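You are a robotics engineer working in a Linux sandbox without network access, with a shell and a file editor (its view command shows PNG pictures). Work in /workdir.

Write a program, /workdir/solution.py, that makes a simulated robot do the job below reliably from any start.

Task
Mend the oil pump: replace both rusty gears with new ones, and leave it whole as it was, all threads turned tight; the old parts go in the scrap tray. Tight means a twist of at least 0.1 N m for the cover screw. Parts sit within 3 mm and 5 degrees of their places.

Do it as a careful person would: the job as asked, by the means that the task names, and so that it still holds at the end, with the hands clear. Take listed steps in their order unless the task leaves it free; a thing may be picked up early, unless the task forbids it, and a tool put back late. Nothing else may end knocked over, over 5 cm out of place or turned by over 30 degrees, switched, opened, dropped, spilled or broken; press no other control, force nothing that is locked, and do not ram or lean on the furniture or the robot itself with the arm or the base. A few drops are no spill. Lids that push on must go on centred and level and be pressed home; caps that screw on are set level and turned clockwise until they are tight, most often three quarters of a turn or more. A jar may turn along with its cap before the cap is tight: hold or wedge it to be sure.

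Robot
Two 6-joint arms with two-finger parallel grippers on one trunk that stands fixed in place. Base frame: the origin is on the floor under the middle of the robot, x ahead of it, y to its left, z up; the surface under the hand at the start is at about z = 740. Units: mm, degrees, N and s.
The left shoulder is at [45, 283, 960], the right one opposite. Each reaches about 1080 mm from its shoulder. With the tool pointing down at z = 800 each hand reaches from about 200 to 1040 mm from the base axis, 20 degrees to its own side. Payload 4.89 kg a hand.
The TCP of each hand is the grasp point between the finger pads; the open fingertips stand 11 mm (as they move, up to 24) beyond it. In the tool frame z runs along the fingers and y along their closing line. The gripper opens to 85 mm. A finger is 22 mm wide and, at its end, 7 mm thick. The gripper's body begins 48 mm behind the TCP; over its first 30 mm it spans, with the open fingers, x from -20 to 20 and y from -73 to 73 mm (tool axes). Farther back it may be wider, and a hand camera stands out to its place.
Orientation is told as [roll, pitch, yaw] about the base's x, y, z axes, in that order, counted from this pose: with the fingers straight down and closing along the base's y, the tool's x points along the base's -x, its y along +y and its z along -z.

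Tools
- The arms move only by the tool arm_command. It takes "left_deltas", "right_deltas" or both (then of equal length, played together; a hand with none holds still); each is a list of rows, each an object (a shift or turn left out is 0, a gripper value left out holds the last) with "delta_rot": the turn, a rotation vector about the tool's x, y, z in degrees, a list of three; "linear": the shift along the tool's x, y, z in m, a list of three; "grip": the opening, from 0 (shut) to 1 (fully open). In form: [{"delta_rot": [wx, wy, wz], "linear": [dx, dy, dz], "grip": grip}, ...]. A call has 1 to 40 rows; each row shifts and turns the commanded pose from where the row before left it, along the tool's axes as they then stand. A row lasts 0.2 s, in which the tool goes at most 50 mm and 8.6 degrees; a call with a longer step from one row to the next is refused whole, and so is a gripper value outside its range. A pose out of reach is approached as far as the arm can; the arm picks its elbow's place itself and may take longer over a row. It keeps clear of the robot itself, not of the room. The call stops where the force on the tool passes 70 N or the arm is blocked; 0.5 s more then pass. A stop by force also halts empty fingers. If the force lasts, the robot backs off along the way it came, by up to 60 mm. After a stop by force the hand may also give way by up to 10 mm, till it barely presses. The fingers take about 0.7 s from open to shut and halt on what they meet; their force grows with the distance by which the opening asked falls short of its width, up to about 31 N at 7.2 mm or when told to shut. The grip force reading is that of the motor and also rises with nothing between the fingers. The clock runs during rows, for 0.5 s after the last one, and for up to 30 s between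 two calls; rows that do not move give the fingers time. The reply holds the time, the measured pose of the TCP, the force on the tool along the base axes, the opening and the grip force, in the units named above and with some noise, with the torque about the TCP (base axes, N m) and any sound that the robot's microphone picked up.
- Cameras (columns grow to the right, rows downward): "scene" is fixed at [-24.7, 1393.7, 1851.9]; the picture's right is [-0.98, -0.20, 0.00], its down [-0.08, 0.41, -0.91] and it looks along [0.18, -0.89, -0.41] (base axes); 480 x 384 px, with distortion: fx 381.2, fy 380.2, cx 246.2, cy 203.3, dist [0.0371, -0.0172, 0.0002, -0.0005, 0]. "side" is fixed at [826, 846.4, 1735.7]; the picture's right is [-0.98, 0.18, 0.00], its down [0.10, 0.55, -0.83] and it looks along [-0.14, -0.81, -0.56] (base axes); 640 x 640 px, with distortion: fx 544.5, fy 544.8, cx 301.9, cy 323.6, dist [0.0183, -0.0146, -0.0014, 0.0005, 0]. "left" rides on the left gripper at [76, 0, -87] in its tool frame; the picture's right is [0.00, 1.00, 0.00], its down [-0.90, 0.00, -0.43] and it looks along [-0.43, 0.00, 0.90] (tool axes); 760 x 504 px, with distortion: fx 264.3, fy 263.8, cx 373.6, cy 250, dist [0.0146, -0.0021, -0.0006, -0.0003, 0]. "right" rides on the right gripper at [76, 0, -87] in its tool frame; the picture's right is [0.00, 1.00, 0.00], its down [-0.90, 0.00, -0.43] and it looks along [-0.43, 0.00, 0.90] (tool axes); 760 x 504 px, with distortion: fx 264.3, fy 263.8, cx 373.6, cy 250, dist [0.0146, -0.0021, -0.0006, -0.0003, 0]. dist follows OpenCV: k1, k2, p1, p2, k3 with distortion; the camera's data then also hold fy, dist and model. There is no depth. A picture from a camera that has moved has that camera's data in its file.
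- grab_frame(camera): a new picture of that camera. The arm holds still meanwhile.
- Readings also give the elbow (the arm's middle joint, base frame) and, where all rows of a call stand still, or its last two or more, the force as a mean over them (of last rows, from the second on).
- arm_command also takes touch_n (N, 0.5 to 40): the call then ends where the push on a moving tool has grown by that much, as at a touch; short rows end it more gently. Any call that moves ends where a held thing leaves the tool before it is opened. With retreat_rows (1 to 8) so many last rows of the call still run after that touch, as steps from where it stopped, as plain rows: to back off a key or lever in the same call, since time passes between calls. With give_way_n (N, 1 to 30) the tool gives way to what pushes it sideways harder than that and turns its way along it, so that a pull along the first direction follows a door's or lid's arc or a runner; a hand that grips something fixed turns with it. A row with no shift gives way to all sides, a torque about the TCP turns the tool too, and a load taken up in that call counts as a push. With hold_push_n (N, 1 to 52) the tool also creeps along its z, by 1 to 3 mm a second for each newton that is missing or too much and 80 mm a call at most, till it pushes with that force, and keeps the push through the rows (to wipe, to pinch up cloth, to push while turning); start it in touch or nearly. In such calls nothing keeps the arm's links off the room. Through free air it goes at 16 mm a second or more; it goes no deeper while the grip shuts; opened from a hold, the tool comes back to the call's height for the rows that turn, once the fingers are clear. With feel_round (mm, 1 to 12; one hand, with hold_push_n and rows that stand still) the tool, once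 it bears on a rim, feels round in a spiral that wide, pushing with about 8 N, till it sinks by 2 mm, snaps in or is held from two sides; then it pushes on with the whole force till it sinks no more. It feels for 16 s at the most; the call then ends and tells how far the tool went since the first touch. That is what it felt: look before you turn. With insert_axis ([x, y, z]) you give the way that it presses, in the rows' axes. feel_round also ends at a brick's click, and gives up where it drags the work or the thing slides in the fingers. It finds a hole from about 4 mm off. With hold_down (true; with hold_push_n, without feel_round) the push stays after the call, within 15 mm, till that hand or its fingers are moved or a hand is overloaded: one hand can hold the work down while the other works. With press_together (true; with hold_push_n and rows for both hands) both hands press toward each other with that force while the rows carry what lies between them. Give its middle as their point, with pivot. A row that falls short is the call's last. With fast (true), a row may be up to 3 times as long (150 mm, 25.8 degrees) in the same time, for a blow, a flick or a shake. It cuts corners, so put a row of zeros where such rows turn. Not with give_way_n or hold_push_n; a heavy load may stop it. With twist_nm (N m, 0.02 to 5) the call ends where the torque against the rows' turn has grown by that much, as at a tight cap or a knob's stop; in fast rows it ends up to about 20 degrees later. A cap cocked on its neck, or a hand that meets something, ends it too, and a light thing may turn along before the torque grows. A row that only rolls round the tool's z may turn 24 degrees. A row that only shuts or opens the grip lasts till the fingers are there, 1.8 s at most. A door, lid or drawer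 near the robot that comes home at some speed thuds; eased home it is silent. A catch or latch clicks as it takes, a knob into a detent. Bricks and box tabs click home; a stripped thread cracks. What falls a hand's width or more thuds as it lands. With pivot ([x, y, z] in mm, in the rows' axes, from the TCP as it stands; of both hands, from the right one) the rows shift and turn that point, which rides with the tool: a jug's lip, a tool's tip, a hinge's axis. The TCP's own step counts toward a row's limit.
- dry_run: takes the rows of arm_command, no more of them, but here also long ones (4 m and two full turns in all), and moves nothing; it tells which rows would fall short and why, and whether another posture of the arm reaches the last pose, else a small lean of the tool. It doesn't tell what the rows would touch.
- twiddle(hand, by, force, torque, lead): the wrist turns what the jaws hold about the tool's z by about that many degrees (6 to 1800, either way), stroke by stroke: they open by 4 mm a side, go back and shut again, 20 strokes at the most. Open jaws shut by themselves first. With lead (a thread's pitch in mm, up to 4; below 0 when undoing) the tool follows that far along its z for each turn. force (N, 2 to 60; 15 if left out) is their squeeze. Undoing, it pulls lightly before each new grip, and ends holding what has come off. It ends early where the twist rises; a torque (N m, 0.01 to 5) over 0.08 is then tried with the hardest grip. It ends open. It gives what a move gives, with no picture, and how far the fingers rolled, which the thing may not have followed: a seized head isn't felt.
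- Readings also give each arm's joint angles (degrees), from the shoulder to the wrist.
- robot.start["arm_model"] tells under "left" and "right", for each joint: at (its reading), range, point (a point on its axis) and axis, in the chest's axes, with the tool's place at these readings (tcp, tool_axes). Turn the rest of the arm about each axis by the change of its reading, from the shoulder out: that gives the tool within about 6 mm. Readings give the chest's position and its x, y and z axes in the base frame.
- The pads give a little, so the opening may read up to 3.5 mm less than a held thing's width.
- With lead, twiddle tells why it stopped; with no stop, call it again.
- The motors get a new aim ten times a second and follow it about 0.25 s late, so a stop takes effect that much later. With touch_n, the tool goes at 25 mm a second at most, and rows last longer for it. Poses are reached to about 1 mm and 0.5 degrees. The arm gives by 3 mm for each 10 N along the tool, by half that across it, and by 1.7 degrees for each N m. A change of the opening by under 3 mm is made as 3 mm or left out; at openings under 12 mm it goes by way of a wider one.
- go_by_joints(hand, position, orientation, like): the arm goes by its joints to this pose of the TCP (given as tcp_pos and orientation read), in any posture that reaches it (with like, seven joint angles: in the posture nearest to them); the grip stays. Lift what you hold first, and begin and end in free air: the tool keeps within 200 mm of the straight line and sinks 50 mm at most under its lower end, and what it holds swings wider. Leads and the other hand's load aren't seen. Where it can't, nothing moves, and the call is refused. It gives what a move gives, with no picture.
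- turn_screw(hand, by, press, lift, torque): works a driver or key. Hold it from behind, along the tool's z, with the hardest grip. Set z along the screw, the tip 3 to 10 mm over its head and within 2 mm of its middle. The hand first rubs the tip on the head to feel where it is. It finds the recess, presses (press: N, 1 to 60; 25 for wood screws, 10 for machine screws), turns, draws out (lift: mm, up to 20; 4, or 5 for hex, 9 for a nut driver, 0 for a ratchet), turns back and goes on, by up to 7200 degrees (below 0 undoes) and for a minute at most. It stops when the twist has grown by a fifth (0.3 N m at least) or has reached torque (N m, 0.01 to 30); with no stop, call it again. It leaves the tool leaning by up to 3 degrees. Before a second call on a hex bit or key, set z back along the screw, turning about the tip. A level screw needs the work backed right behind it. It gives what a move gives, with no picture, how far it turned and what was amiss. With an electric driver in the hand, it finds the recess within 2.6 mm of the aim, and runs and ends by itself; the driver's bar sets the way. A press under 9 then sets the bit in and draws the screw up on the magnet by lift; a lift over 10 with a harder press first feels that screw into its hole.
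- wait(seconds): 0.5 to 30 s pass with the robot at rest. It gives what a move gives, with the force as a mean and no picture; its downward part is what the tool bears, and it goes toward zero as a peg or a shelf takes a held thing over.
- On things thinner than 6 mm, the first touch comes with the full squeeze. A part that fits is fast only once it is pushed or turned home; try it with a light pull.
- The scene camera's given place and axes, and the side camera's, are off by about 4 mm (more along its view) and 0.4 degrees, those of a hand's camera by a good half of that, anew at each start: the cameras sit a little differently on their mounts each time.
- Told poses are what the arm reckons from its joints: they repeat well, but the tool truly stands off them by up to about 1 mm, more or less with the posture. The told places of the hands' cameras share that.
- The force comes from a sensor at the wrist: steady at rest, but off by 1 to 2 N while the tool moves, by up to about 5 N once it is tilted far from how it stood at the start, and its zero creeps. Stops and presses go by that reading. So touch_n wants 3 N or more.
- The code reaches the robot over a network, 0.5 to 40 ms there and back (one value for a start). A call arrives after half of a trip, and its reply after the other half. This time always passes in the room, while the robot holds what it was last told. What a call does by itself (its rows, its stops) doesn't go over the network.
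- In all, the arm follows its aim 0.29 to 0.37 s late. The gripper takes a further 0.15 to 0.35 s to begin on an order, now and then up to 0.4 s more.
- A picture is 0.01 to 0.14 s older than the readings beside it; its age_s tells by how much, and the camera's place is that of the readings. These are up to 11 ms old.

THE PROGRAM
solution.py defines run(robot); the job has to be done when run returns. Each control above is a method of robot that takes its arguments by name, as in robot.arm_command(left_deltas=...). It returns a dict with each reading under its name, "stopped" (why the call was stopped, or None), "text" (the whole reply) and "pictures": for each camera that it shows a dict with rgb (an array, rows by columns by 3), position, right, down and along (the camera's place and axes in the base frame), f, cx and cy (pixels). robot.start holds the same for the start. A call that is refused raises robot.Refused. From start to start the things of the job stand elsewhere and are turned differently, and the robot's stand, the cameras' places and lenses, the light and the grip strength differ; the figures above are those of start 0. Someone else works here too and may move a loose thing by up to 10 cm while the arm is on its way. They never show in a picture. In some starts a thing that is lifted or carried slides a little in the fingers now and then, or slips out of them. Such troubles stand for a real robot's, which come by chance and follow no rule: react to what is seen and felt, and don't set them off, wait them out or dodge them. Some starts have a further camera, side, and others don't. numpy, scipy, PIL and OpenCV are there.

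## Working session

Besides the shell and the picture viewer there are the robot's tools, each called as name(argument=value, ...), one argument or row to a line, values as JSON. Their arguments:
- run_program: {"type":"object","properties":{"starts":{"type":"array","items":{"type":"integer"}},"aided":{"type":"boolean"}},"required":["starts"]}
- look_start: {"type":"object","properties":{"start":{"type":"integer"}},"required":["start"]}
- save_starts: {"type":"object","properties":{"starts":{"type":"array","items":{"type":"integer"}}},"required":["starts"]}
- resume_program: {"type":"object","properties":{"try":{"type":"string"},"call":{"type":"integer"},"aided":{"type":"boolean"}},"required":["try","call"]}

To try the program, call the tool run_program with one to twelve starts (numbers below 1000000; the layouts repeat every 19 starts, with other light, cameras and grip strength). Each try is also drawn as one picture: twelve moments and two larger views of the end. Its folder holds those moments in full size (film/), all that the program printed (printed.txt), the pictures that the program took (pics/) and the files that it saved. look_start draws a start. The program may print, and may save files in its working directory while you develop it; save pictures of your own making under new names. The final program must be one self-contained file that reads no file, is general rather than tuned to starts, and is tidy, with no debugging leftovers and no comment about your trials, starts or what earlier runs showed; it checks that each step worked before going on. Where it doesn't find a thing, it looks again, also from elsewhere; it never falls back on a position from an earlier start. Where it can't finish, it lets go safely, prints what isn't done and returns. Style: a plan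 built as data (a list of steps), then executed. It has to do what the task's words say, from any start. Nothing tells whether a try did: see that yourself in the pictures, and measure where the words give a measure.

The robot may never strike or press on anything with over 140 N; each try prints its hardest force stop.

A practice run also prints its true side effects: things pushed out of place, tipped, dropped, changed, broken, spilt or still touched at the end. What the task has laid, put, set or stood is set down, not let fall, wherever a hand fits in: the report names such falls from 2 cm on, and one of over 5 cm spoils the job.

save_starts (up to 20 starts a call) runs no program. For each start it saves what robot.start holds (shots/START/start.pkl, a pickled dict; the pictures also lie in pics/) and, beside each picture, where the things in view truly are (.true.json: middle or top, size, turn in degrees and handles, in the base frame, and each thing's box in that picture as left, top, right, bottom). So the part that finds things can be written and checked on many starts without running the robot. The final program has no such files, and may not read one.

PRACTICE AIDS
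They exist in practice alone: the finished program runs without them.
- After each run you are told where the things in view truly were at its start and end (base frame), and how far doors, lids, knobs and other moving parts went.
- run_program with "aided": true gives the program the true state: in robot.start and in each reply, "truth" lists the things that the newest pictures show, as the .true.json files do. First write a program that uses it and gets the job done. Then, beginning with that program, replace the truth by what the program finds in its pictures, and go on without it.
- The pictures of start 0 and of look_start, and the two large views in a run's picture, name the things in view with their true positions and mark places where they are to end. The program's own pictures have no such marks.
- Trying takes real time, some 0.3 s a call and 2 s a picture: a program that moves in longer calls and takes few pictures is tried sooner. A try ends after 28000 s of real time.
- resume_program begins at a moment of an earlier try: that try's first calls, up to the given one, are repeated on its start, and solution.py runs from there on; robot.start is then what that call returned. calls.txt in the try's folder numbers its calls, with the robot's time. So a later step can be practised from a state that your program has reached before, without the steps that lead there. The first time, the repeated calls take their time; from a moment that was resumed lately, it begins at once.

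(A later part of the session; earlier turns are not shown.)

```bash
cd /workdir; python3 -c "
import pickle,json,glob
for s in range(14,19):
    d=pickle.load(open(f'shots/{s}/start.pkl','rb'))
    print('==',s,d['left_tcp_pos'],d['left_orientation'],d['right_tcp_pos'],d['right_orientation'],list(d['pictures']), d['chest position'], d['pictures']['left']['f'],d['pictures']['left']['rgb'].shape)
    seen=set()
    for f in glob.glob(f'shots/{s}/pics/*.true.json'):
        for t in json.load(open(f))['things']:
            t.pop('box',None)
            k=json.dumps(t)
            if k not in seen:
                seen.add(k)
                print('   ',t)
"
python3 -c "
import cv2,numpy as np
ims=[cv2.imread(f'shots/{s}/pics/000_left.png') for s in range(19)]
ims.append(np.zeros_like(ims[0]))
for k in range(0,20,4):
    cv2.imwrite(f'/tmp/l{k}.png',np.vstack([np.hstack(ims[k:k+2]),np.hstack(ims[k+2:k+4])]))
ims=[cv2.imread(f'shots/{s}/pics/000_side.png') for s in range(19)]
print([i.shape for i in ims])
"

```

```text
== 14 [609.5, 280.9, 1037.9] [0.0, 0.0, 0.0] [564.5, -265.9, 1030.6] [0.0, 0.0, 0.0] ['scene', 'right', 'left', 'side'] [-0.0, -0.1, 960.1] 264.3 (504, 760, 3)
    {'name': 'new gear', 'centre': [886.0, 16.0, 768.0], 'size': [36.0, 34.0, 56.0], 'yaw': 109.0, 'tilt': 0, 'foot_top_z': [740.0, 796.0]}
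    {'name': 'new gear', 'centre': [1024.0, 296.0, 768.0], 'size': [36.0, 34.0, 56.0], 'yaw': 132.0, 'tilt': 0, 'foot_top_z': [740.0, 796.0]}
    {'name': 'pump cover', 'centre': [796.0, 33.0, 810.0], 'size': [98.0, 64.0, 24.0], 'yaw': -135.0, 'tilt': 0, 'foot_top_z': [798.0, 822.0]}
    {'name': 'cover screw', 'centre': [808.0, 77.0, 800.0], 'size': [11.0, 11.0, 20.0], 'yaw': -135.0, 'tilt': 0, 'foot_top_z': [790.0, 810.0]}
    {'name': 'cover screw', 'centre': [841.0, 45.0, 800.0], 'size': [11.0, 11.0, 20.0], 'yaw': -135.0, 'tilt': 0, 'foot_top_z': [790.0, 810.0]}
    {'name': 'cover screw', 'centre': [768.0, 4.0, 800.0], 'size': [11.0, 11.0, 20.0], 'yaw': -135.0, 'tilt': 0, 'foot_top_z': [790.0, 810.0]}
    {'name': 'scrap tray', 'top': [651.0, -36.0, 744.0], 'size': [100.0, 140.0], 'yaw': -148.0}
    {'name': 'stubby screwdriver', 'centre': [753.0, 152.0, 756.0], 'size': [95.0, 36.0, 33.0], 'yaw': -162.0, 'tilt': 0, 'foot_top_z': [740.0, 773.0], 'handles': [[778.0, 160.0, 756.0]]}
    {'name': 'scrap tray', 'centre': [651.0, -36.0, 755.0], 'size': [110.0, 150.0, 30.0], 'yaw': -148.0, 'tilt': 0, 'foot_top_z': [740.0, 770.0]}
    {'name': 'screw block', 'centre': [899.0, 215.0, 747.0], 'size': [124.0, 40.0, 14.0], 'yaw': -146.0, 'tilt': 0, 'foot_top_z': [740.0, 754.0]}
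    {'name': 'pin drawer', 'centre': [511.0, -624.0, 779.0], 'handles': [[361.0, -474.0, 802.0]], 'moves': 'slides', 'axis': [-0.71, 0.71, 0.0], 'now': 0.0, 'shut_open': [0.0, 326.0]}
== 15 [621.7, 296.5, 1026.5] [0.0, 0.0, 0.0] [570.8, -186.3, 1045.1] [-0.1, 0.0, 0.1] ['scene', 'right', 'left', 'side'] [-0.0, -0.0, 959.9] 264.3 (504, 760, 3)
    {'name': 'new gear', 'centre': [789.0, 145.0, 768.0], 'size': [36.0, 34.0, 56.0], 'yaw': -141.0, 'tilt': 0, 'foot_top_z': [740.0, 796.0]}
    {'name': 'new gear', 'centre': [743.0, 78.0, 768.0], 'size': [36.0, 34.0, 56.0], 'yaw': 14.0, 'tilt': 0, 'foot_top_z': [740.0, 796.0]}
    {'name': 'pump cover', 'centre': [796.0, 33.0, 810.0], 'size': [98.0, 64.0, 24.0], 'yaw': -135.0, 'tilt': 0, 'foot_top_z': [798.0, 822.0]}
    {'name': 'cover screw', 'centre': [808.0, 77.0, 800.0], 'size': [11.0, 11.0, 20.0], 'yaw': -135.0, 'tilt': 0, 'foot_top_z': [790.0, 810.0]}
    {'name': 'cover screw', 'centre': [841.0, 45.0, 800.0], 'size': [11.0, 11.0, 20.0], 'yaw': -135.0, 'tilt': 0, 'foot_top_z': [790.0, 810.0]}
    {'name': 'cover screw', 'centre': [768.0, 4.0, 800.0], 'size': [11.0, 11.0, 20.0], 'yaw': -135.0, 'tilt': 0, 'foot_top_z': [790.0, 810.0]}
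    {'name': 'scrap tray', 'top': [640.0, -98.0, 744.0], 'size': [100.0, 140.0], 'yaw': -128.0}
    {'name': 'scrap tray', 'centre': [640.0, -98.0, 755.0], 'size': [110.0, 150.0, 30.0], 'yaw': -128.0, 'tilt': 0, 'foot_top_z': [740.0, 770.0]}
    {'name': 'stubby screwdriver', 'centre': [840.0, 277.0, 756.0], 'size': [95.0, 36.0, 33.0], 'yaw': -118.0, 'tilt': 0, 'foot_top_z': [740.0, 773.0], 'handles': [[853.0, 300.0, 756.0]]}
    {'name': 'screw block', 'centre': [912.0, 205.0, 747.0], 'size': [124.0, 40.0, 14.0], 'yaw': -131.0, 'tilt': 0, 'foot_top_z': [740.0, 754.0]}
    {'name': 'leaflet', 'centre': [940.0, -96.0, 873.0], 'size': [420.0, 193.0, 265.0], 'yaw': -133.0, 'tilt': 0, 'foot_top_z': [740.0, 1005.0]}
== 16 [590.2, 326.2, 1036.1] [0.0, 0.0, -0.2] [595.5, -178.3, 1010.6] [0.0, 0.1, 0.1] ['scene', 'right', 'left', 'side'] [0.0, 0.2, 959.9] 264.3 (504, 760, 3)
    {'name': 'new gear', 'centre': [912.0, 52.0, 768.0], 'size': [36.0, 34.0, 56.0], 'yaw': 24.0, 'tilt': 0, 'foot_top_z': [740.0, 796.0]}
    {'name': 'new gear', 'centre': [772.0, 151.0, 768.0], 'size': [36.0, 34.0, 56.0], 'yaw': -136.0, 'tilt': 0, 'foot_top_z': [740.0, 796.0]}
    {'name': 'pump cover', 'centre': [796.0, 33.0, 810.0], 'size': [98.0, 64.0, 24.0], 'yaw': -135.0, 'tilt': 0, 'foot_top_z': [798.0, 822.0]}
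    {'name': 'cover screw', 'centre': [808.0, 77.0, 800.0], 'size': [11.0, 11.0, 20.0], 'yaw': -135.0, 'tilt': 0, 'foot_top_z': [790.0, 810.0]}
    {'name': 'cover screw', 'centre': [841.0, 45.0, 800.0], 'size': [11.0, 11.0, 20.0], 'yaw': -135.0, 'tilt': 0, 'foot_top_z': [790.0, 810.0]}
    {'name': 'cover screw', 'centre': [768.0, 4.0, 800.0], 'size': [11.0, 11.0, 20.0], 'yaw': -135.0, 'tilt': 0, 'foot_top_z': [790.0, 810.0]}
    {'name': 'scrap tray', 'top': [695.0, -86.0, 744.0], 'size': [100.0, 140.0], 'yaw': -133.0}
    {'name': 'scrap tray', 'centre': [695.0, -86.0, 755.0], 'size': [110.0, 150.0, 30.0], 'yaw': -133.0, 'tilt': 0, 'foot_top_z': [740.0, 770.0]}
    {'name': 'leaflet', 'centre': [939.0, -128.0, 873.0], 'size': [420.0, 193.0, 265.0], 'yaw': -136.0, 'tilt': 0, 'foot_top_z': [740.0, 1005.0]}
    {'name': 'stubby screwdriver', 'centre': [873.0, 276.0, 756.0], 'size': [95.0, 36.0, 33.0], 'yaw': -153.0, 'tilt': 0, 'foot_top_z': [740.0, 773.0], 'handles': [[896.0, 288.0, 756.0]]}
== 17 [540.9, 298.0, 1061.1] [0.1, -0.2, 0.0] [569.8, -189.3, 1011.9] [0.0, 0.0, 0.0] ['scene', 'right', 'left', 'side'] [-0.1, -0.2, 960.2] 264.3 (504, 760, 3)
    {'name': 'new gear', 'centre': [756.0, 63.0, 768.0], 'size': [36.0, 34.0, 56.0], 'yaw': 125.0, 'tilt': 0, 'foot_top_z': [740.0, 796.0]}
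    {'name': 'new gear', 'centre': [829.0, 136.0, 768.0], 'size': [36.0, 34.0, 56.0], 'yaw': -124.0, 'tilt': 0, 'foot_top_z': [740.0, 796.0]}
    {'name': 'pump cover', 'centre': [867.0, 33.0, 810.0], 'size': [98.0, 64.0, 24.0], 'yaw': -135.0, 'tilt': 0, 'foot_top_z': [798.0, 822.0]}
    {'name': 'scrap tray', 'top': [684.0, -20.0, 744.0], 'size': [100.0, 140.0], 'yaw': -142.0}
    {'name': 'scrap tray', 'centre': [684.0, -20.0, 755.0], 'size': [110.0, 150.0, 30.0], 'yaw': -142.0, 'tilt': 0, 'foot_top_z': [740.0, 770.0]}
== 18 [634.6, 323.2, 1094.6] [0.0, 0.0, 0.0] [672.2, -286.6, 1084.8] [0.0, 0.0, 0.0] ['scene', 'right', 'left', 'side'] [-0.1, 0.1, 960.0] 264.3 (504, 760, 3)
    {'name': 'new gear', 'centre': [811.0, 87.0, 768.0], 'size': [36.0, 34.0, 56.0], 'yaw': -47.0, 'tilt': 0, 'foot_top_z': [740.0, 796.0]}
    {'name': 'new gear', 'centre': [737.0, 61.0, 768.0], 'size': [36.0, 34.0, 56.0], 'yaw': 136.0, 'tilt': 0, 'foot_top_z': [740.0, 796.0]}
    {'name': 'pump cover', 'centre': [796.0, -38.0, 810.0], 'size': [98.0, 64.0, 24.0], 'yaw': -135.0, 'tilt': 0, 'foot_top_z': [798.0, 822.0]}
    {'name': 'cover screw', 'centre': [808.0, 6.0, 800.0], 'size': [11.0, 11.0, 20.0], 'yaw': -135.0, 'tilt': 0, 'foot_top_z': [790.0, 810.0]}
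    {'name': 'cover screw', 'centre': [841.0, -26.0, 800.0], 'size': [11.0, 11.0, 20.0], 'yaw': -135.0, 'tilt': 0, 'foot_top_z': [790.0, 810.0]}
    {'name': 'cover screw', 'centre': [768.0, -66.0, 800.0], 'size': [11.0, 11.0, 20.0], 'yaw': -135.0, 'tilt': 0, 'foot_top_z': [790.0, 810.0]}
    {'name': 'scrap tray', 'top': [628.0, -64.0, 744.0], 'size': [100.0, 140.0], 'yaw': -143.0}
    {'name': 'leaflet', 'centre': [894.0, -248.0, 873.0], 'size': [420.0, 193.0, 265.0], 'yaw': -134.0, 'tilt': 0, 'foot_top_z': [740.0, 1005.0]}
    {'name': 'scrap tray', 'centre': [628.0, -64.0, 755.0], 'size': [110.0, 150.0, 30.0], 'yaw': -143.0, 'tilt': 0, 'foot_top_z': [740.0, 770.0]}
    {'name': 'stubby screwdriver', 'centre': [878.0, 210.0, 756.0], 'size': [95.0, 36.0, 33.0], 'yaw': -158.0, 'tilt': 0, 'foot_top_z': [740.0, 773.0], 'handles': [[902.0, 219.0, 756.0]]}
[(640, 640, 3), (640, 640, 3), (640, 640, 3), (640, 640, 3), (640, 640, 3), (640, 640, 3), (640, 640, 3), (640, 640, 3), (640, 640, 3), (640, 640, 3), (640, 640, 3), (640, 640, 3), (640, 640, 3), (640, 640, 3), (640, 640, 3), (640, 640, 3), (640, 640, 3), (640, 640, 3), (640, 640, 3)]
```

View /tmp/l0.png

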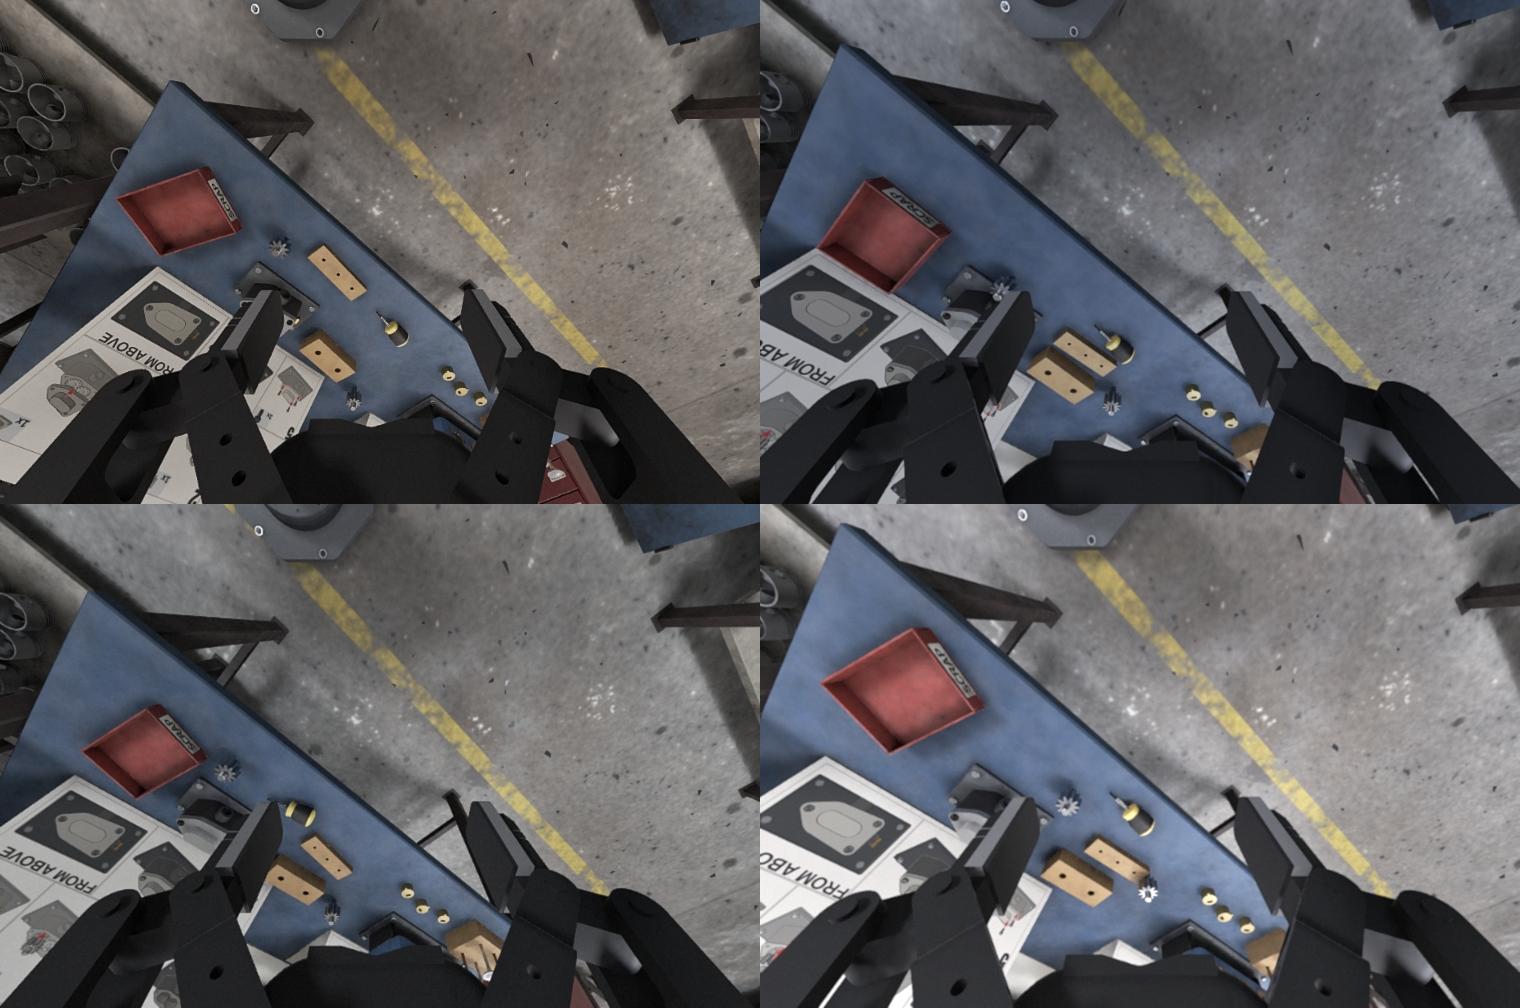

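```bash
mkdir -p /workdir/dev; cd /workdir; cat > dev/base.py <<'EOF'
import numpy as np, cv2, json, pickle, time
from scipy.spatial.transform import Rotation as Rot
R0 = np.diag([-1., 1., -1.])
def ori2R(o): return Rot.from_euler('xyz', o, degrees=True).as_matrix() @ R0
def R2ori(R): return Rot.from_matrix(R @ R0.T).as_euler('xyz', degrees=True)
class Arm:
    def __init__(s, robot, hand):
        s.r, s.h = robot, hand
        s.last = robot.start
    def pose(s):
        return np.array(s.last[s.h+'_tcp_pos']), ori2R(s.last[s.h+'_orientation'])
    def rows(s, p0, Ra, p1, Rb, step=45., rstep=8., grip=None):
        rv = Rot.from_matrix(Ra.T @ Rb).as_rotvec(degrees=True)
        n = max(1, int(np.ceil(max(np.linalg.norm(p1-p0)/step, np.linalg.norm(rv)/rstep))))
        out=[]
        for i in range(n):
            Ri = Ra @ Rot.from_rotvec(rv*i/n, degrees=True).as_matrix()
            row = dict(linear=(Ri.T @ (p1-p0)/n/1000).tolist(), delta_rot=(rv/n).tolist())
            if grip is not None: row['grip']=grip
            out.append(row)
        return out
    def cmd(s, rows, **kw):
        for i in range(0,len(rows),40):
            s.last = s.r.arm_command(**{s.h+'_deltas': rows[i:i+40]}, **kw)
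            if s.last['stopped']: break
        return s.last
    def go(s, p, o, step=45., grip=None, **kw):
        p0,Ra = s.pose()
        Rb = ori2R(o) if np.ndim(o)==1 else o
        s.cmd(s.rows(p0,Ra,np.array(p,float),Rb,step=step,grip=grip), **kw)
        s.show('go %s'%np.round(p,1))
        return s.last
    def show(s,tag=''):
        l=s.last;h=s.h
        print(tag,'| t',l['t'],l[h+'_tcp_pos'],l[h+'_orientation'],'F',l[h+'_ft_force'],'T',l[h+'_ft_torque'],'w',l[h+'_width'],l[h+'_finger_force'],l['stopped'])
    def grip(s,w):
        s.cmd([dict(grip=w/85.)]); s.show('grip %s'%w); return s.last
    def pic(s,cam=None):
        return s.r.grab_frame(camera=cam or s.h)
EOF
cat > dev/e1.py <<'EOF'
def run(robot):
    L=Arm(robot,'left')
    print(json.dumps(robot.start.get('truth')))
    r=L.go([700,150,1000],[0,0,-45]); print(r['text']); print(r.keys(), r['pictures'].keys())
    r=L.pic(); print(r.keys(), r['text'])
    L.go([790,60,960],[0,-40,-45]); L.pic()
    L.go([850,120,960],[0,-40,-45]); L.pic()
    L.go([730,0,960],[0,-40,-45]); L.pic()
    L.go([760,70,880],[0,0,-45]); L.pic()
    L.go([796,33,860],[0,0,-45]); L.pic()
    L.go([796,33,860],[0,0,45]); L.pic()
    L.go([690,90,840],[0,0,45]); L.pic()
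    L.go([830,280,840],[0,0,-45]); L.pic()
    L.go([900,180,840],[0,0,-45]); r=L.pic()
    print(json.dumps(r.get('truth')))
EOF
cat dev/base.py dev/e1.py > solution.py
```

```text
(no output)
```

run_program(
  starts=[0],
  aided=true,
)

```text
start 0: the program ran to its end; ended at 19 s after 20 calls; force stops 0; side effects: none; picture: runs/002_start0/film.png
truly, at the start (base frame, mm): new gear middle [673.0, 69.0, 768.0], turned 162.0 degrees; new gear middle [1073.0, 183.0, 768.0], turned 25.0 degrees; pump cover middle [796.0, 33.0, 810.0], turned -135.0 degrees; cover screw middle [808.0, 77.0, 800.0], turned -135.0 degrees; cover screw middle [841.0, 45.0, 800.0], turned -135.0 degrees; cover screw middle [768.0, 4.0, 800.0], turned -135.0 degrees; scrap tray top [618.0, -88.0, 744.0], turned -163.0 degrees; scrap tray middle [618.0, -88.0, 755.0], turned -163.0 degrees; screw block middle [739.0, 163.0, 747.0], turned -142.0 degrees; leaflet middle [943.0, -101.0, 873.0], turned -137.0 degrees
truly, at the end (base frame, mm): new gear middle [673.0, 69.0, 768.0], turned 162.0 degrees; new gear middle [1073.0, 183.0, 768.0], turned 25.0 degrees; pump cover middle [796.0, 33.0, 810.0], turned -135.0 degrees; cover screw middle [808.0, 77.0, 800.0], turned -135.0 degrees; cover screw middle [841.0, 45.0, 800.0], turned -135.0 degrees; cover screw middle [768.0, 4.0, 800.0], turned -135.0 degrees; scrap tray top [618.0, -88.0, 744.0], turned -163.0 degrees; gear block middle [950.0, 130.0, 755.0], turned -144.0 degrees; stubby screwdriver middle [869.0, 266.0, 756.0], turned -140.0 degrees; screw block middle [739.0, 163.0, 747.0], turned -142.0 degrees; precombustion cup middle [1011.0, 404.0, 749.0], turned -75.0 degrees; leaflet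 middle [943.0, -101.0, 873.0], turned -137.0 degrees; precombustion cup middle [1065.0, 443.0, 749.0], turned -155.0 degrees; scrap tray middle [618.0, -88.0, 755.0], turned -163.0 degrees; precombustion cup middle [1101.0, 496.0, 749.0], turned -100.0 degrees
90  90 840] | t 14.1 [690.0, 90.0, 840.0] [-0.2, 0.0, 45.0] F [-1.1, 0.7, 0.0] T [-0.1, -0.16, 0.0] w 85.3 0.0 None
go [830 280 840] | t 17.2 [830.4, 279.6, 839.4] [-0.3, 0.0, -45.2] F [-0.4, 0.1, -0.2] T [-0.04, -0.06, 0.0] w 85.3 0.0 None
go [900 180 840] | t 19.4 [900.4, 181.4, 840.3] [0.2, -0.2, -44.6] F [-0.3, 0.7, 0.0] T [-0.09, -0.03, -0.01] w 85.3 0.1 None
[{"name": "new gear", "centre": [673.0, 69.0, 768.0], "size": [36.0, 34.0, 56.0], "yaw": 162.0, "tilt": 0, "foot_top_z": [740.0, 796.0]}, {"name": "new gear", "centre": [1073.0, 183.0, 768.0], "size": [36.0, 34.0, 56.0], "yaw": 25.0, "tilt": 0, "foot_top_z": [740.0, 796.0]}, {"name": "pump cover", "centre": [796.0, 33.0, 810.0], "size": [98.0, 64.0, 24.0], "yaw": -135.0, "tilt": 0, "foot_top_z": [798.0, 822.0]}, {"name": "cover screw", "centre": [808.0, 77.0, 800.0], "size": [11.0, 11.0, 20.0], "yaw": -135.0, "tilt": 0, "foot_top_z": [790.0, 810.0]}, {"name": "cover screw", "centre": [841.0, 45.0, 800.0], "size": [11.0, 11.0, 20.0], "yaw": -135.0, "tilt": 0, "foot_top_z": [790.0, 810.0]}, {"name": "cover screw", "centre": [768.0, 4.0, 800.0], "size": [11.0, 11.0, 20.0], "yaw": -135.0, "tilt": 0, "foot_top_z": [790.0, 810.0]}, {"name": "scrap tray", "top": [618.0, -88.0, 744.0], "size": [100.0, 140.0], "yaw": -163.0}, {"name": "gear block", "centre": [950.0, 130.0, 755.0], "size": [124.0, 56.0, 30.0], "yaw": -144.0, "tilt": 0, "foot_top_z": [740.0, 770.0]}, {"name": "stubby screwdriver", "centre": [869.0, 266.0, 756.0], "size": [95.0, 36.0, 33.0], "yaw":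 -140.0, "tilt": 0, "foot_top_z": [740.0, 773.0], "handles": [[888.0, 282.0, 756.0]]}, {"name": "screw block", "centre": [739.0, 163.0, 747.0], "size": [124.0, 40.0, 14.0], "yaw": -142.0, "tilt": 0, "foot_top_z": [740.0, 754.0]}, {"name": "precombustion cup", "centre": [1011.0, 404.0, 749.0], "size": [28.0, 32.0, 18.0], "yaw": -75.0, "tilt": 0, "foot_top_z": [740.0, 758.0]}, {"name": "leaflet", "centre": [943.0, -101.0, 873.0], "size": [420.0, 193.0, 265.0], "yaw": -137.0, "tilt": 0, "foot_top_z": [740.0, 1005.0]}, {"name": "precombustion cup", "centre": [1065.0, 443.0, 749.0], "size": [28.0, 32.0, 18.0], "yaw": -155.0, "tilt": 0, "foot_top_z": [740.0, 758.0]}, {"name": "scrap tray", "centre": [618.0, -88.0, 755.0], "size": [110.0, 150.0, 30.0], "yaw": -163.0, "tilt": 0, "foot_top_z": [740.0, 770.0]}, {"name": "precombustion cup", "centre": [1101.0, 496.0, 749.0], "size": [28.0, 32.0, 18.0], "yaw": -100.0, "tilt": 0, "foot_top_z": [740.0, 758.0]}]
```

```bash
cd /workdir; ls -R runs/002_start0; cut -c1-400 runs/002_start0/printed.txt; cat runs/002_start0/calls.txt | cut -c1-200
```

```text
runs/002_start0:
calls.txt
film
film.png
pics
printed.txt
solution.py

runs/002_start0/film:
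00_0s.png
01_0s.png
02_5s.png
03_5s.png
04_5s.png
05_13s.png
06_13s.png
07_19s.png
08_19s.png
09_19s.png
10_19s.png
11_19s.png

runs/002_start0/pics:
000_left.json
000_left.png
000_right.json
000_right.png
000_scene.json
000_scene.png
000_side.json
000_side.png
002_left.json
002_left.png
004_left.json
004_left.png
007_left.json
007_left.png
009_left.json
009_left.png
011_left.json
011_left.png
013_left.json
013_left.png
016_left.json
016_left.png
018_left.json
018_left.png
020_left.json
020_left.png
023_left.json
023_left.png
[{"name": "new gear", "centre": [673.0, 69.0, 768.0], "size": [36.0, 34.0, 56.0], "yaw": 162.0, "tilt": 0, "foot_top_z": [740.0, 796.0]}, {"name": "new gear", "centre": [1073.0, 183.0, 768.0], "size": [36.0, 34.0, 56.0], "yaw": 25.0, "tilt": 0, "foot_top_z": [740.0, 796.0]}, {"name": "pump cover", "centre": [796.0, 33.0, 810.0], "size": [98.0, 64.0, 24.0], "yaw": -135.0, "tilt": 0, "foot_top_z": [
go [ 700  150 1000] | t 1.9 [700.0, 149.9, 999.8] [0.2, 0.2, -44.9] F [0.1, 1.2, 0.9] T [-0.2, 0.02, 0.01] w 85.3 0.1 None
t: 1.9
left_tcp_pos: [700.0, 149.9, 999.8]
left_orientation: [0.2, 0.2, -44.9]
left_ft_force: [0.1, 1.2, 0.9]
left_ft_torque: [-0.2, 0.02, 0.01]
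left_width: 85.3
left_finger_force: 0.1
left_joint angles: [11.8, 28.2, 0.0, 75.4, 103.6, 90.3, -33.0]
left_elbow: [255.1, 371.9, 1334.1]
right_tcp_pos: [653.5, -274.5, 1050.8]
right_orientation: [0.0, 0.0, 0.0]
right_ft_force: [-0.4, 0.2, 0.4]
right_ft_torque: [-0.03, -0.04, -0.02]
right_width: 85.3
right_finger_force: 0.0
right_joint angles: [1.1, 15.3, 0.0, 86.0, 101.3, 90.0, 1.1]
right_elbow: [172.0, -411.0, 1370.0]
left joints allow a turn about the tool's z of: [140.0, -200.0]
chest position: [-0.2, -0.2, 960.0]
chest axes: [[1.0, -0.0001, 0.0], [0.0001, 1.0, 0.0001], [0.0, -0.0001, 1.0]]
dict_keys(['stopped', 'text', 't', 'left_tcp_pos', 'left_orientation', 'left_ft_force', 'left_ft_torque', 'left_width', 'left_finger_force', 'left_joint angles', 'left_elbow', 'right_tcp_pos', 'right_orientation', 'right_ft_force', 'right_ft_torque', 'right_width', 'right_finger_force', 'right_joint angles', 'right_elbow', "left joints allow a turn about the tool's z of", 'chest position', 'chest 
dict_keys(['stopped', 'text', 'taken', 'truth', 'pictures']) taken
go [790  60 960] | t 3.8 [789.6, 59.7, 961.1] [-0.4, -40.1, -44.9] F [-1.8, 1.5, 2.8] T [0.02, -0.04, 0.06] w 85.3 0.1 None
go [850 120 960] | t 5.1 [850.2, 120.7, 959.8] [0.2, -40.0, -45.1] F [-1.3, 1.3, 3.1] T [0.09, 0.02, 0.04] w 85.3 0.1 None
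go [730   0 960] | t 6.6 [730.1, -0.4, 959.7] [0.4, -40.1, -45.1] F [-1.4, 0.3, 2.9] T [0.18, 0.01, 0.11] w 85.3 0.1 None
go [760  70 880] | t 8.6 [759.8, 69.5, 879.4] [-0.3, -0.2, -45.1] F [-0.1, -0.5, -0.1] T [0.05, -0.04, 0.01] w 85.3 0.1 None
go [796  33 860] | t 9.7 [795.8, 32.8, 859.8] [0.1, 0.3, -45.1] F [-0.5, 0.6, -0.5] T [-0.1, -0.07, 0.01] w 85.3 0.1 None
go [796  33 860] | t 12.8 [795.5, 33.1, 860.0] [0.0, 0.1, 45.1] F [-1.3, -0.1, -0.5] T [0.02, -0.2, 0.01] w 85.3 0.0 None
go [690  90 840] | t 14.1 [690.0, 90.0, 840.0] [-0.2, 0.0, 45.0] F [-1.1, 0.7, 0.0] T [-0.1, -0.16, 0.0] w 85.3 0.0 None
go [830 280 840] | t 17.2 [830.4, 279.6, 839.4] [-0.3, 0.0, -45.2] F [-0.4, 0.1, -0.2] T [-0.04, -0.06, 0.0] w 85.3 0.0 None
go [900 180 840] | t 19.4 [900.4, 181.4, 840.3] [0.2, -0.2, -44.6] F [-0.3, 0.7, 0.0] T [-0.09, -0.03, -0.01] w 85.3 0.1 None
[{"name": "new gear", "centre": [673.0, 69.0, 768.0], "size": [36.0, 34.0, 56.0], "yaw": 162.0, "tilt": 0, "foot_top_z": [740.0, 796.0]}, {"name": "new gear", "centre": [1073.0, 183.0, 768.0], "size": [36.0, 34.0, 56.0], "yaw": 25.0, "tilt": 0, "foot_top_z": [740.0, 796.0]}, {"name": "pump cover", "centre": [796.0, 33.0, 810.0], "size": [98.0, 64.0, 24.0], "yaw": -135.0, "tilt": 0, "foot_top_z": [
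1 1.9 s arm_command
2 1.9 s grab_frame
3 3.8 s arm_command
4 3.9 s grab_frame
5 5.1 s arm_command
6 5.2 s grab_frame
7 6.6 s arm_command
8 6.7 s grab_frame
9 8.6 s arm_command
10 8.6 s grab_frame
11 9.7 s arm_command
12 9.7 s grab_frame
13 12.8 s arm_command
14 12.8 s grab_frame
15 14.1 s arm_command
16 14.1 s grab_frame
17 17.2 s arm_command
18 17.2 s grab_frame
19 19.4 s arm_command
20 19.4 s grab_frame
```

```bash
cd /workdir; cat > dev/mont.py <<'EOF'
import sys,cv2,numpy as np
# usage: mont.py out cols scale [crop=x0,y0,x1,y1] [rot] files...
a=sys.argv[1:]; out=a[0]; cols=int(a[1]); sc=float(a[2]); a=a[3:]
crop=None; rot=False
if a[0].startswith('crop='): crop=list(map(int,a[0][5:].split(','))); a=a[1:]
if a[0]=='rot': rot=True; a=a[1:]
ims=[]
for f in a:
    im=cv2.imread(f)
    if crop: im=im[crop[1]:crop[3],crop[0]:crop[2]]
    if rot: im=im[::-1,::-1]
    im=cv2.resize(im,None,fx=sc,fy=sc,interpolation=cv2.INTER_CUBIC if sc>=1 else cv2.INTER_AREA)
    cv2.putText(im,'/'.join(f.split('/')[-3::2])[-28:],(3,12),0,0.4,(0,255,255),1)
    ims.append(im)
h=max(i.shape[0] for i in ims); w=max(i.shape[1] for i in ims)
ims=[np.pad(i,((0,h-i.shape[0]),(0,w-i.shape[1]),(0,0))) for i in ims]
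while len(ims)%cols: ims.append(np.zeros_like(ims[0]))
cv2.imwrite(out,np.vstack([np.hstack(ims[i:i+cols]) for i in range(0,len(ims),cols)]))
EOF
P=runs/002_start0/pics; python3 dev/mont.py /tmp/a.png 2 1 rot $P/002_left.png $P/004_left.png $P/007_left.png $P/009_left.png;  python3 dev/mont.py /tmp/b.png 2 1  $P/011_left.png $P/013_left.png $P/016_left.png $P/018_left.png $P/020_left.png $P/023_left.png
```

```text
(no output)
```

View /tmp/a.png

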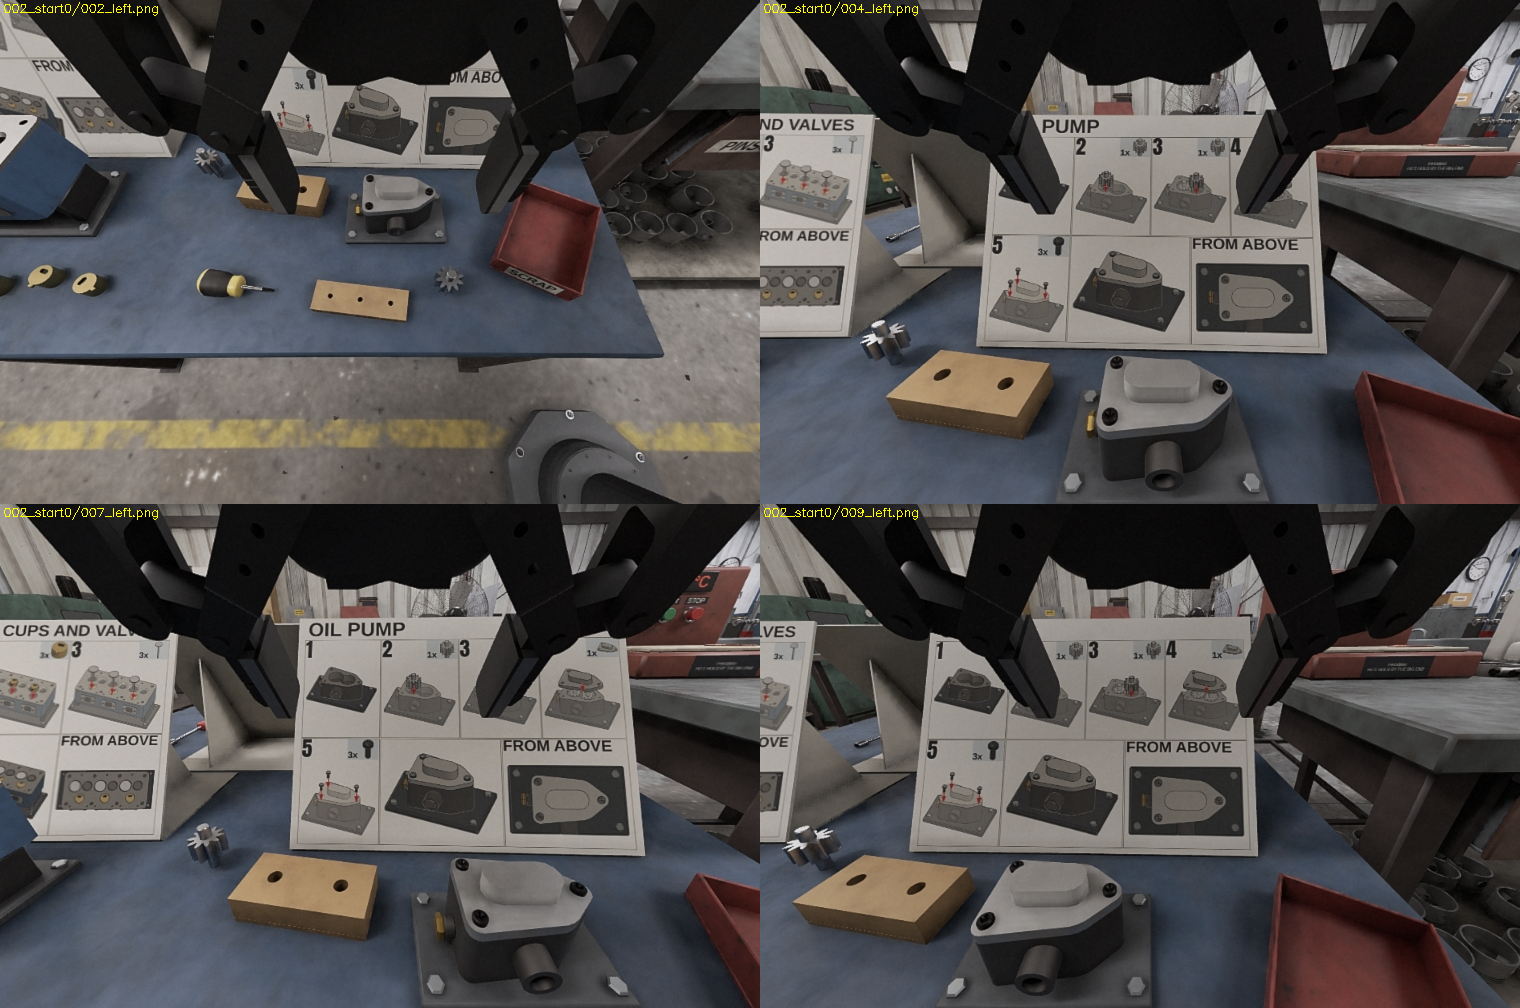

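View /tmp/b.png

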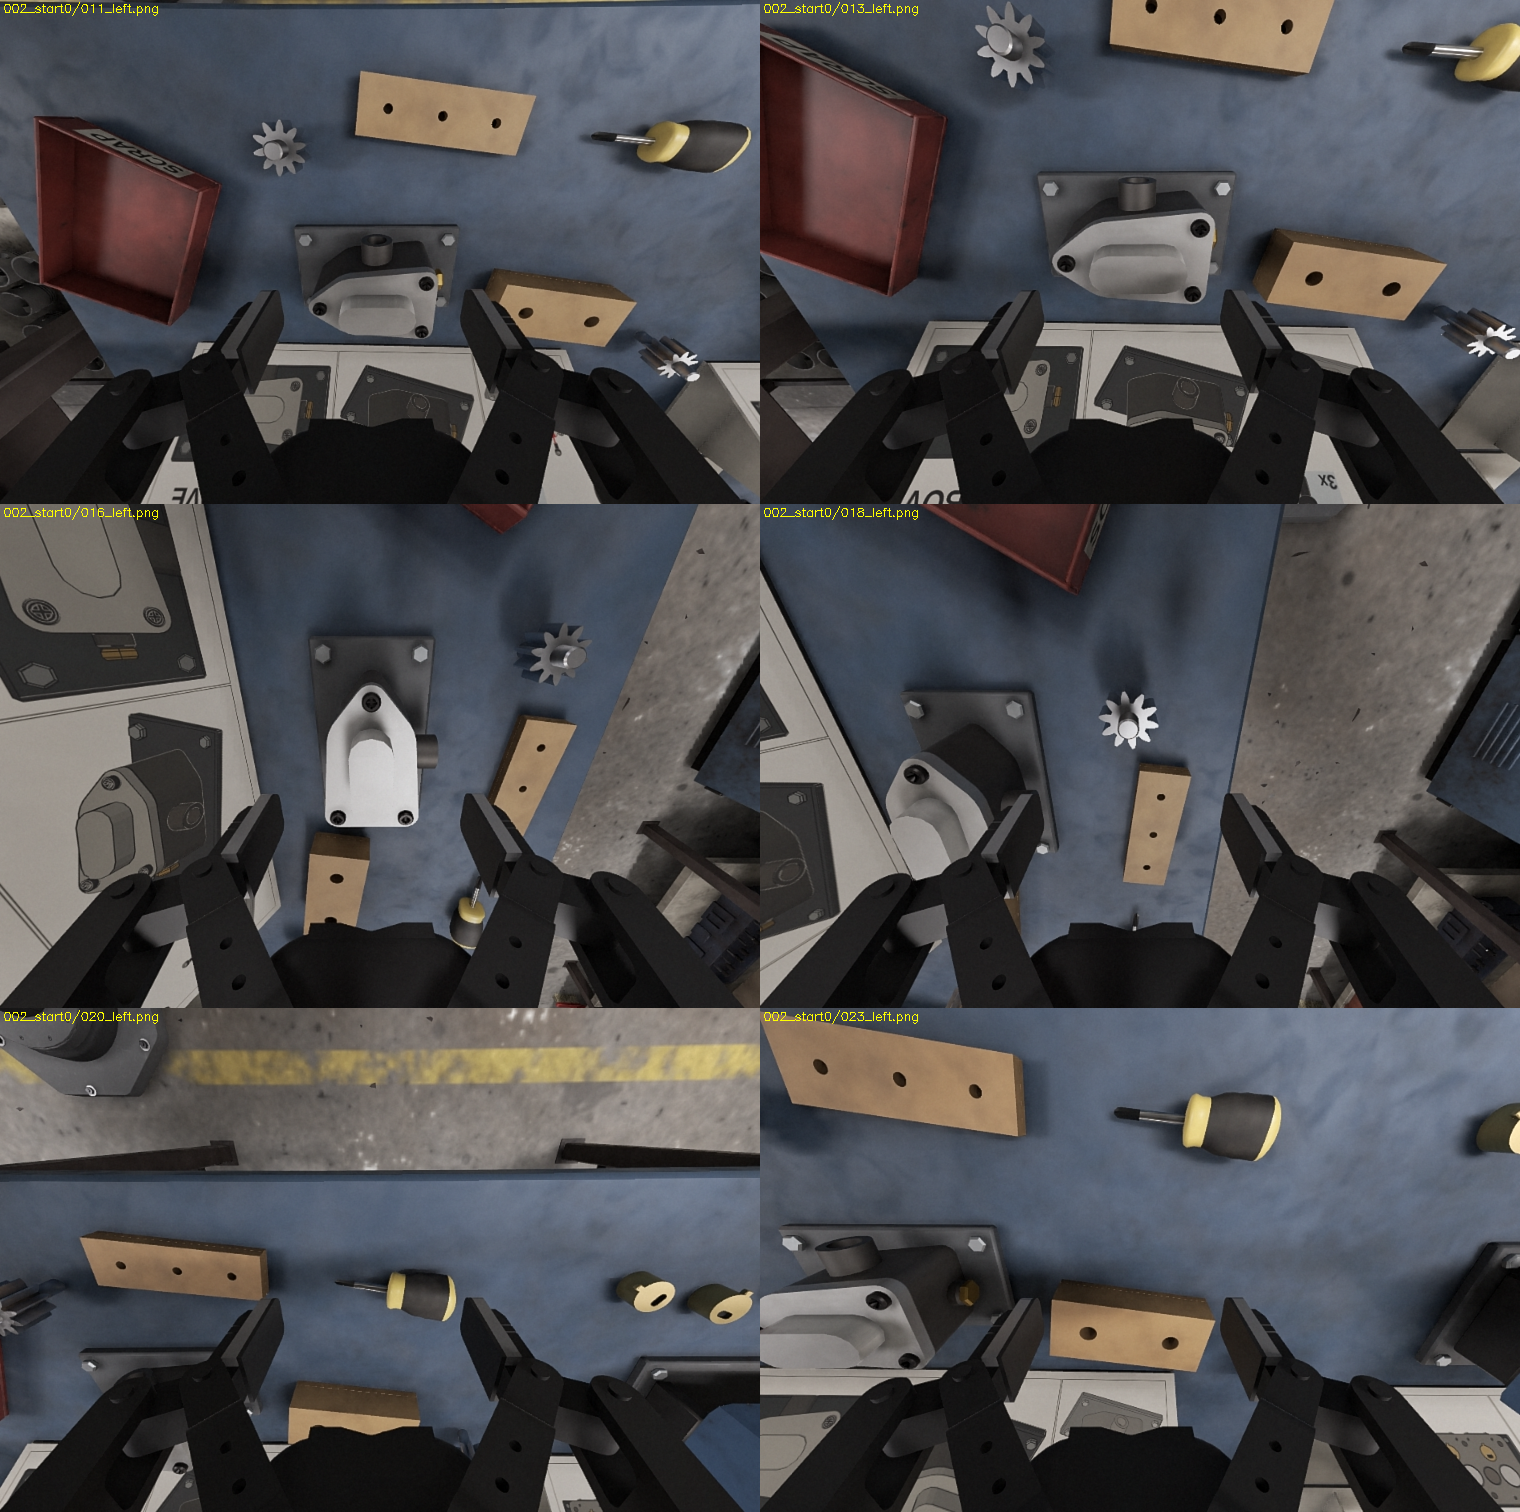

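```bash
cd /workdir; python3 -c "
import cv2,numpy as np
P='runs/002_start0/pics/'
def c(f,x0,y0,x1,y1,s,rot=False):
    im=cv2.imread(P+f)
    if rot: im=im[::-1,::-1]
    im=cv2.resize(im[y0:y1,x0:x1],None,fx=s,fy=s,interpolation=cv2.INTER_CUBIC)
    return (255*(im/255.)**0.7).astype(np.uint8)
a=c('007_left.png',280,110,660,360,4,True)
b=np.hstack([c('004_left.png',90,300,170,380,5,True),c('007_left.png',170,300,250,380,5,True),c('009_left.png',10,305,90,385,5,True)])
b=np.pad(b,((0,0),(0,a.shape[1]-b.shape[1]),(0,0)))
cv2.imwrite('/tmp/a.png',np.vstack([a,b]))
"
```

```text
(no output)
```

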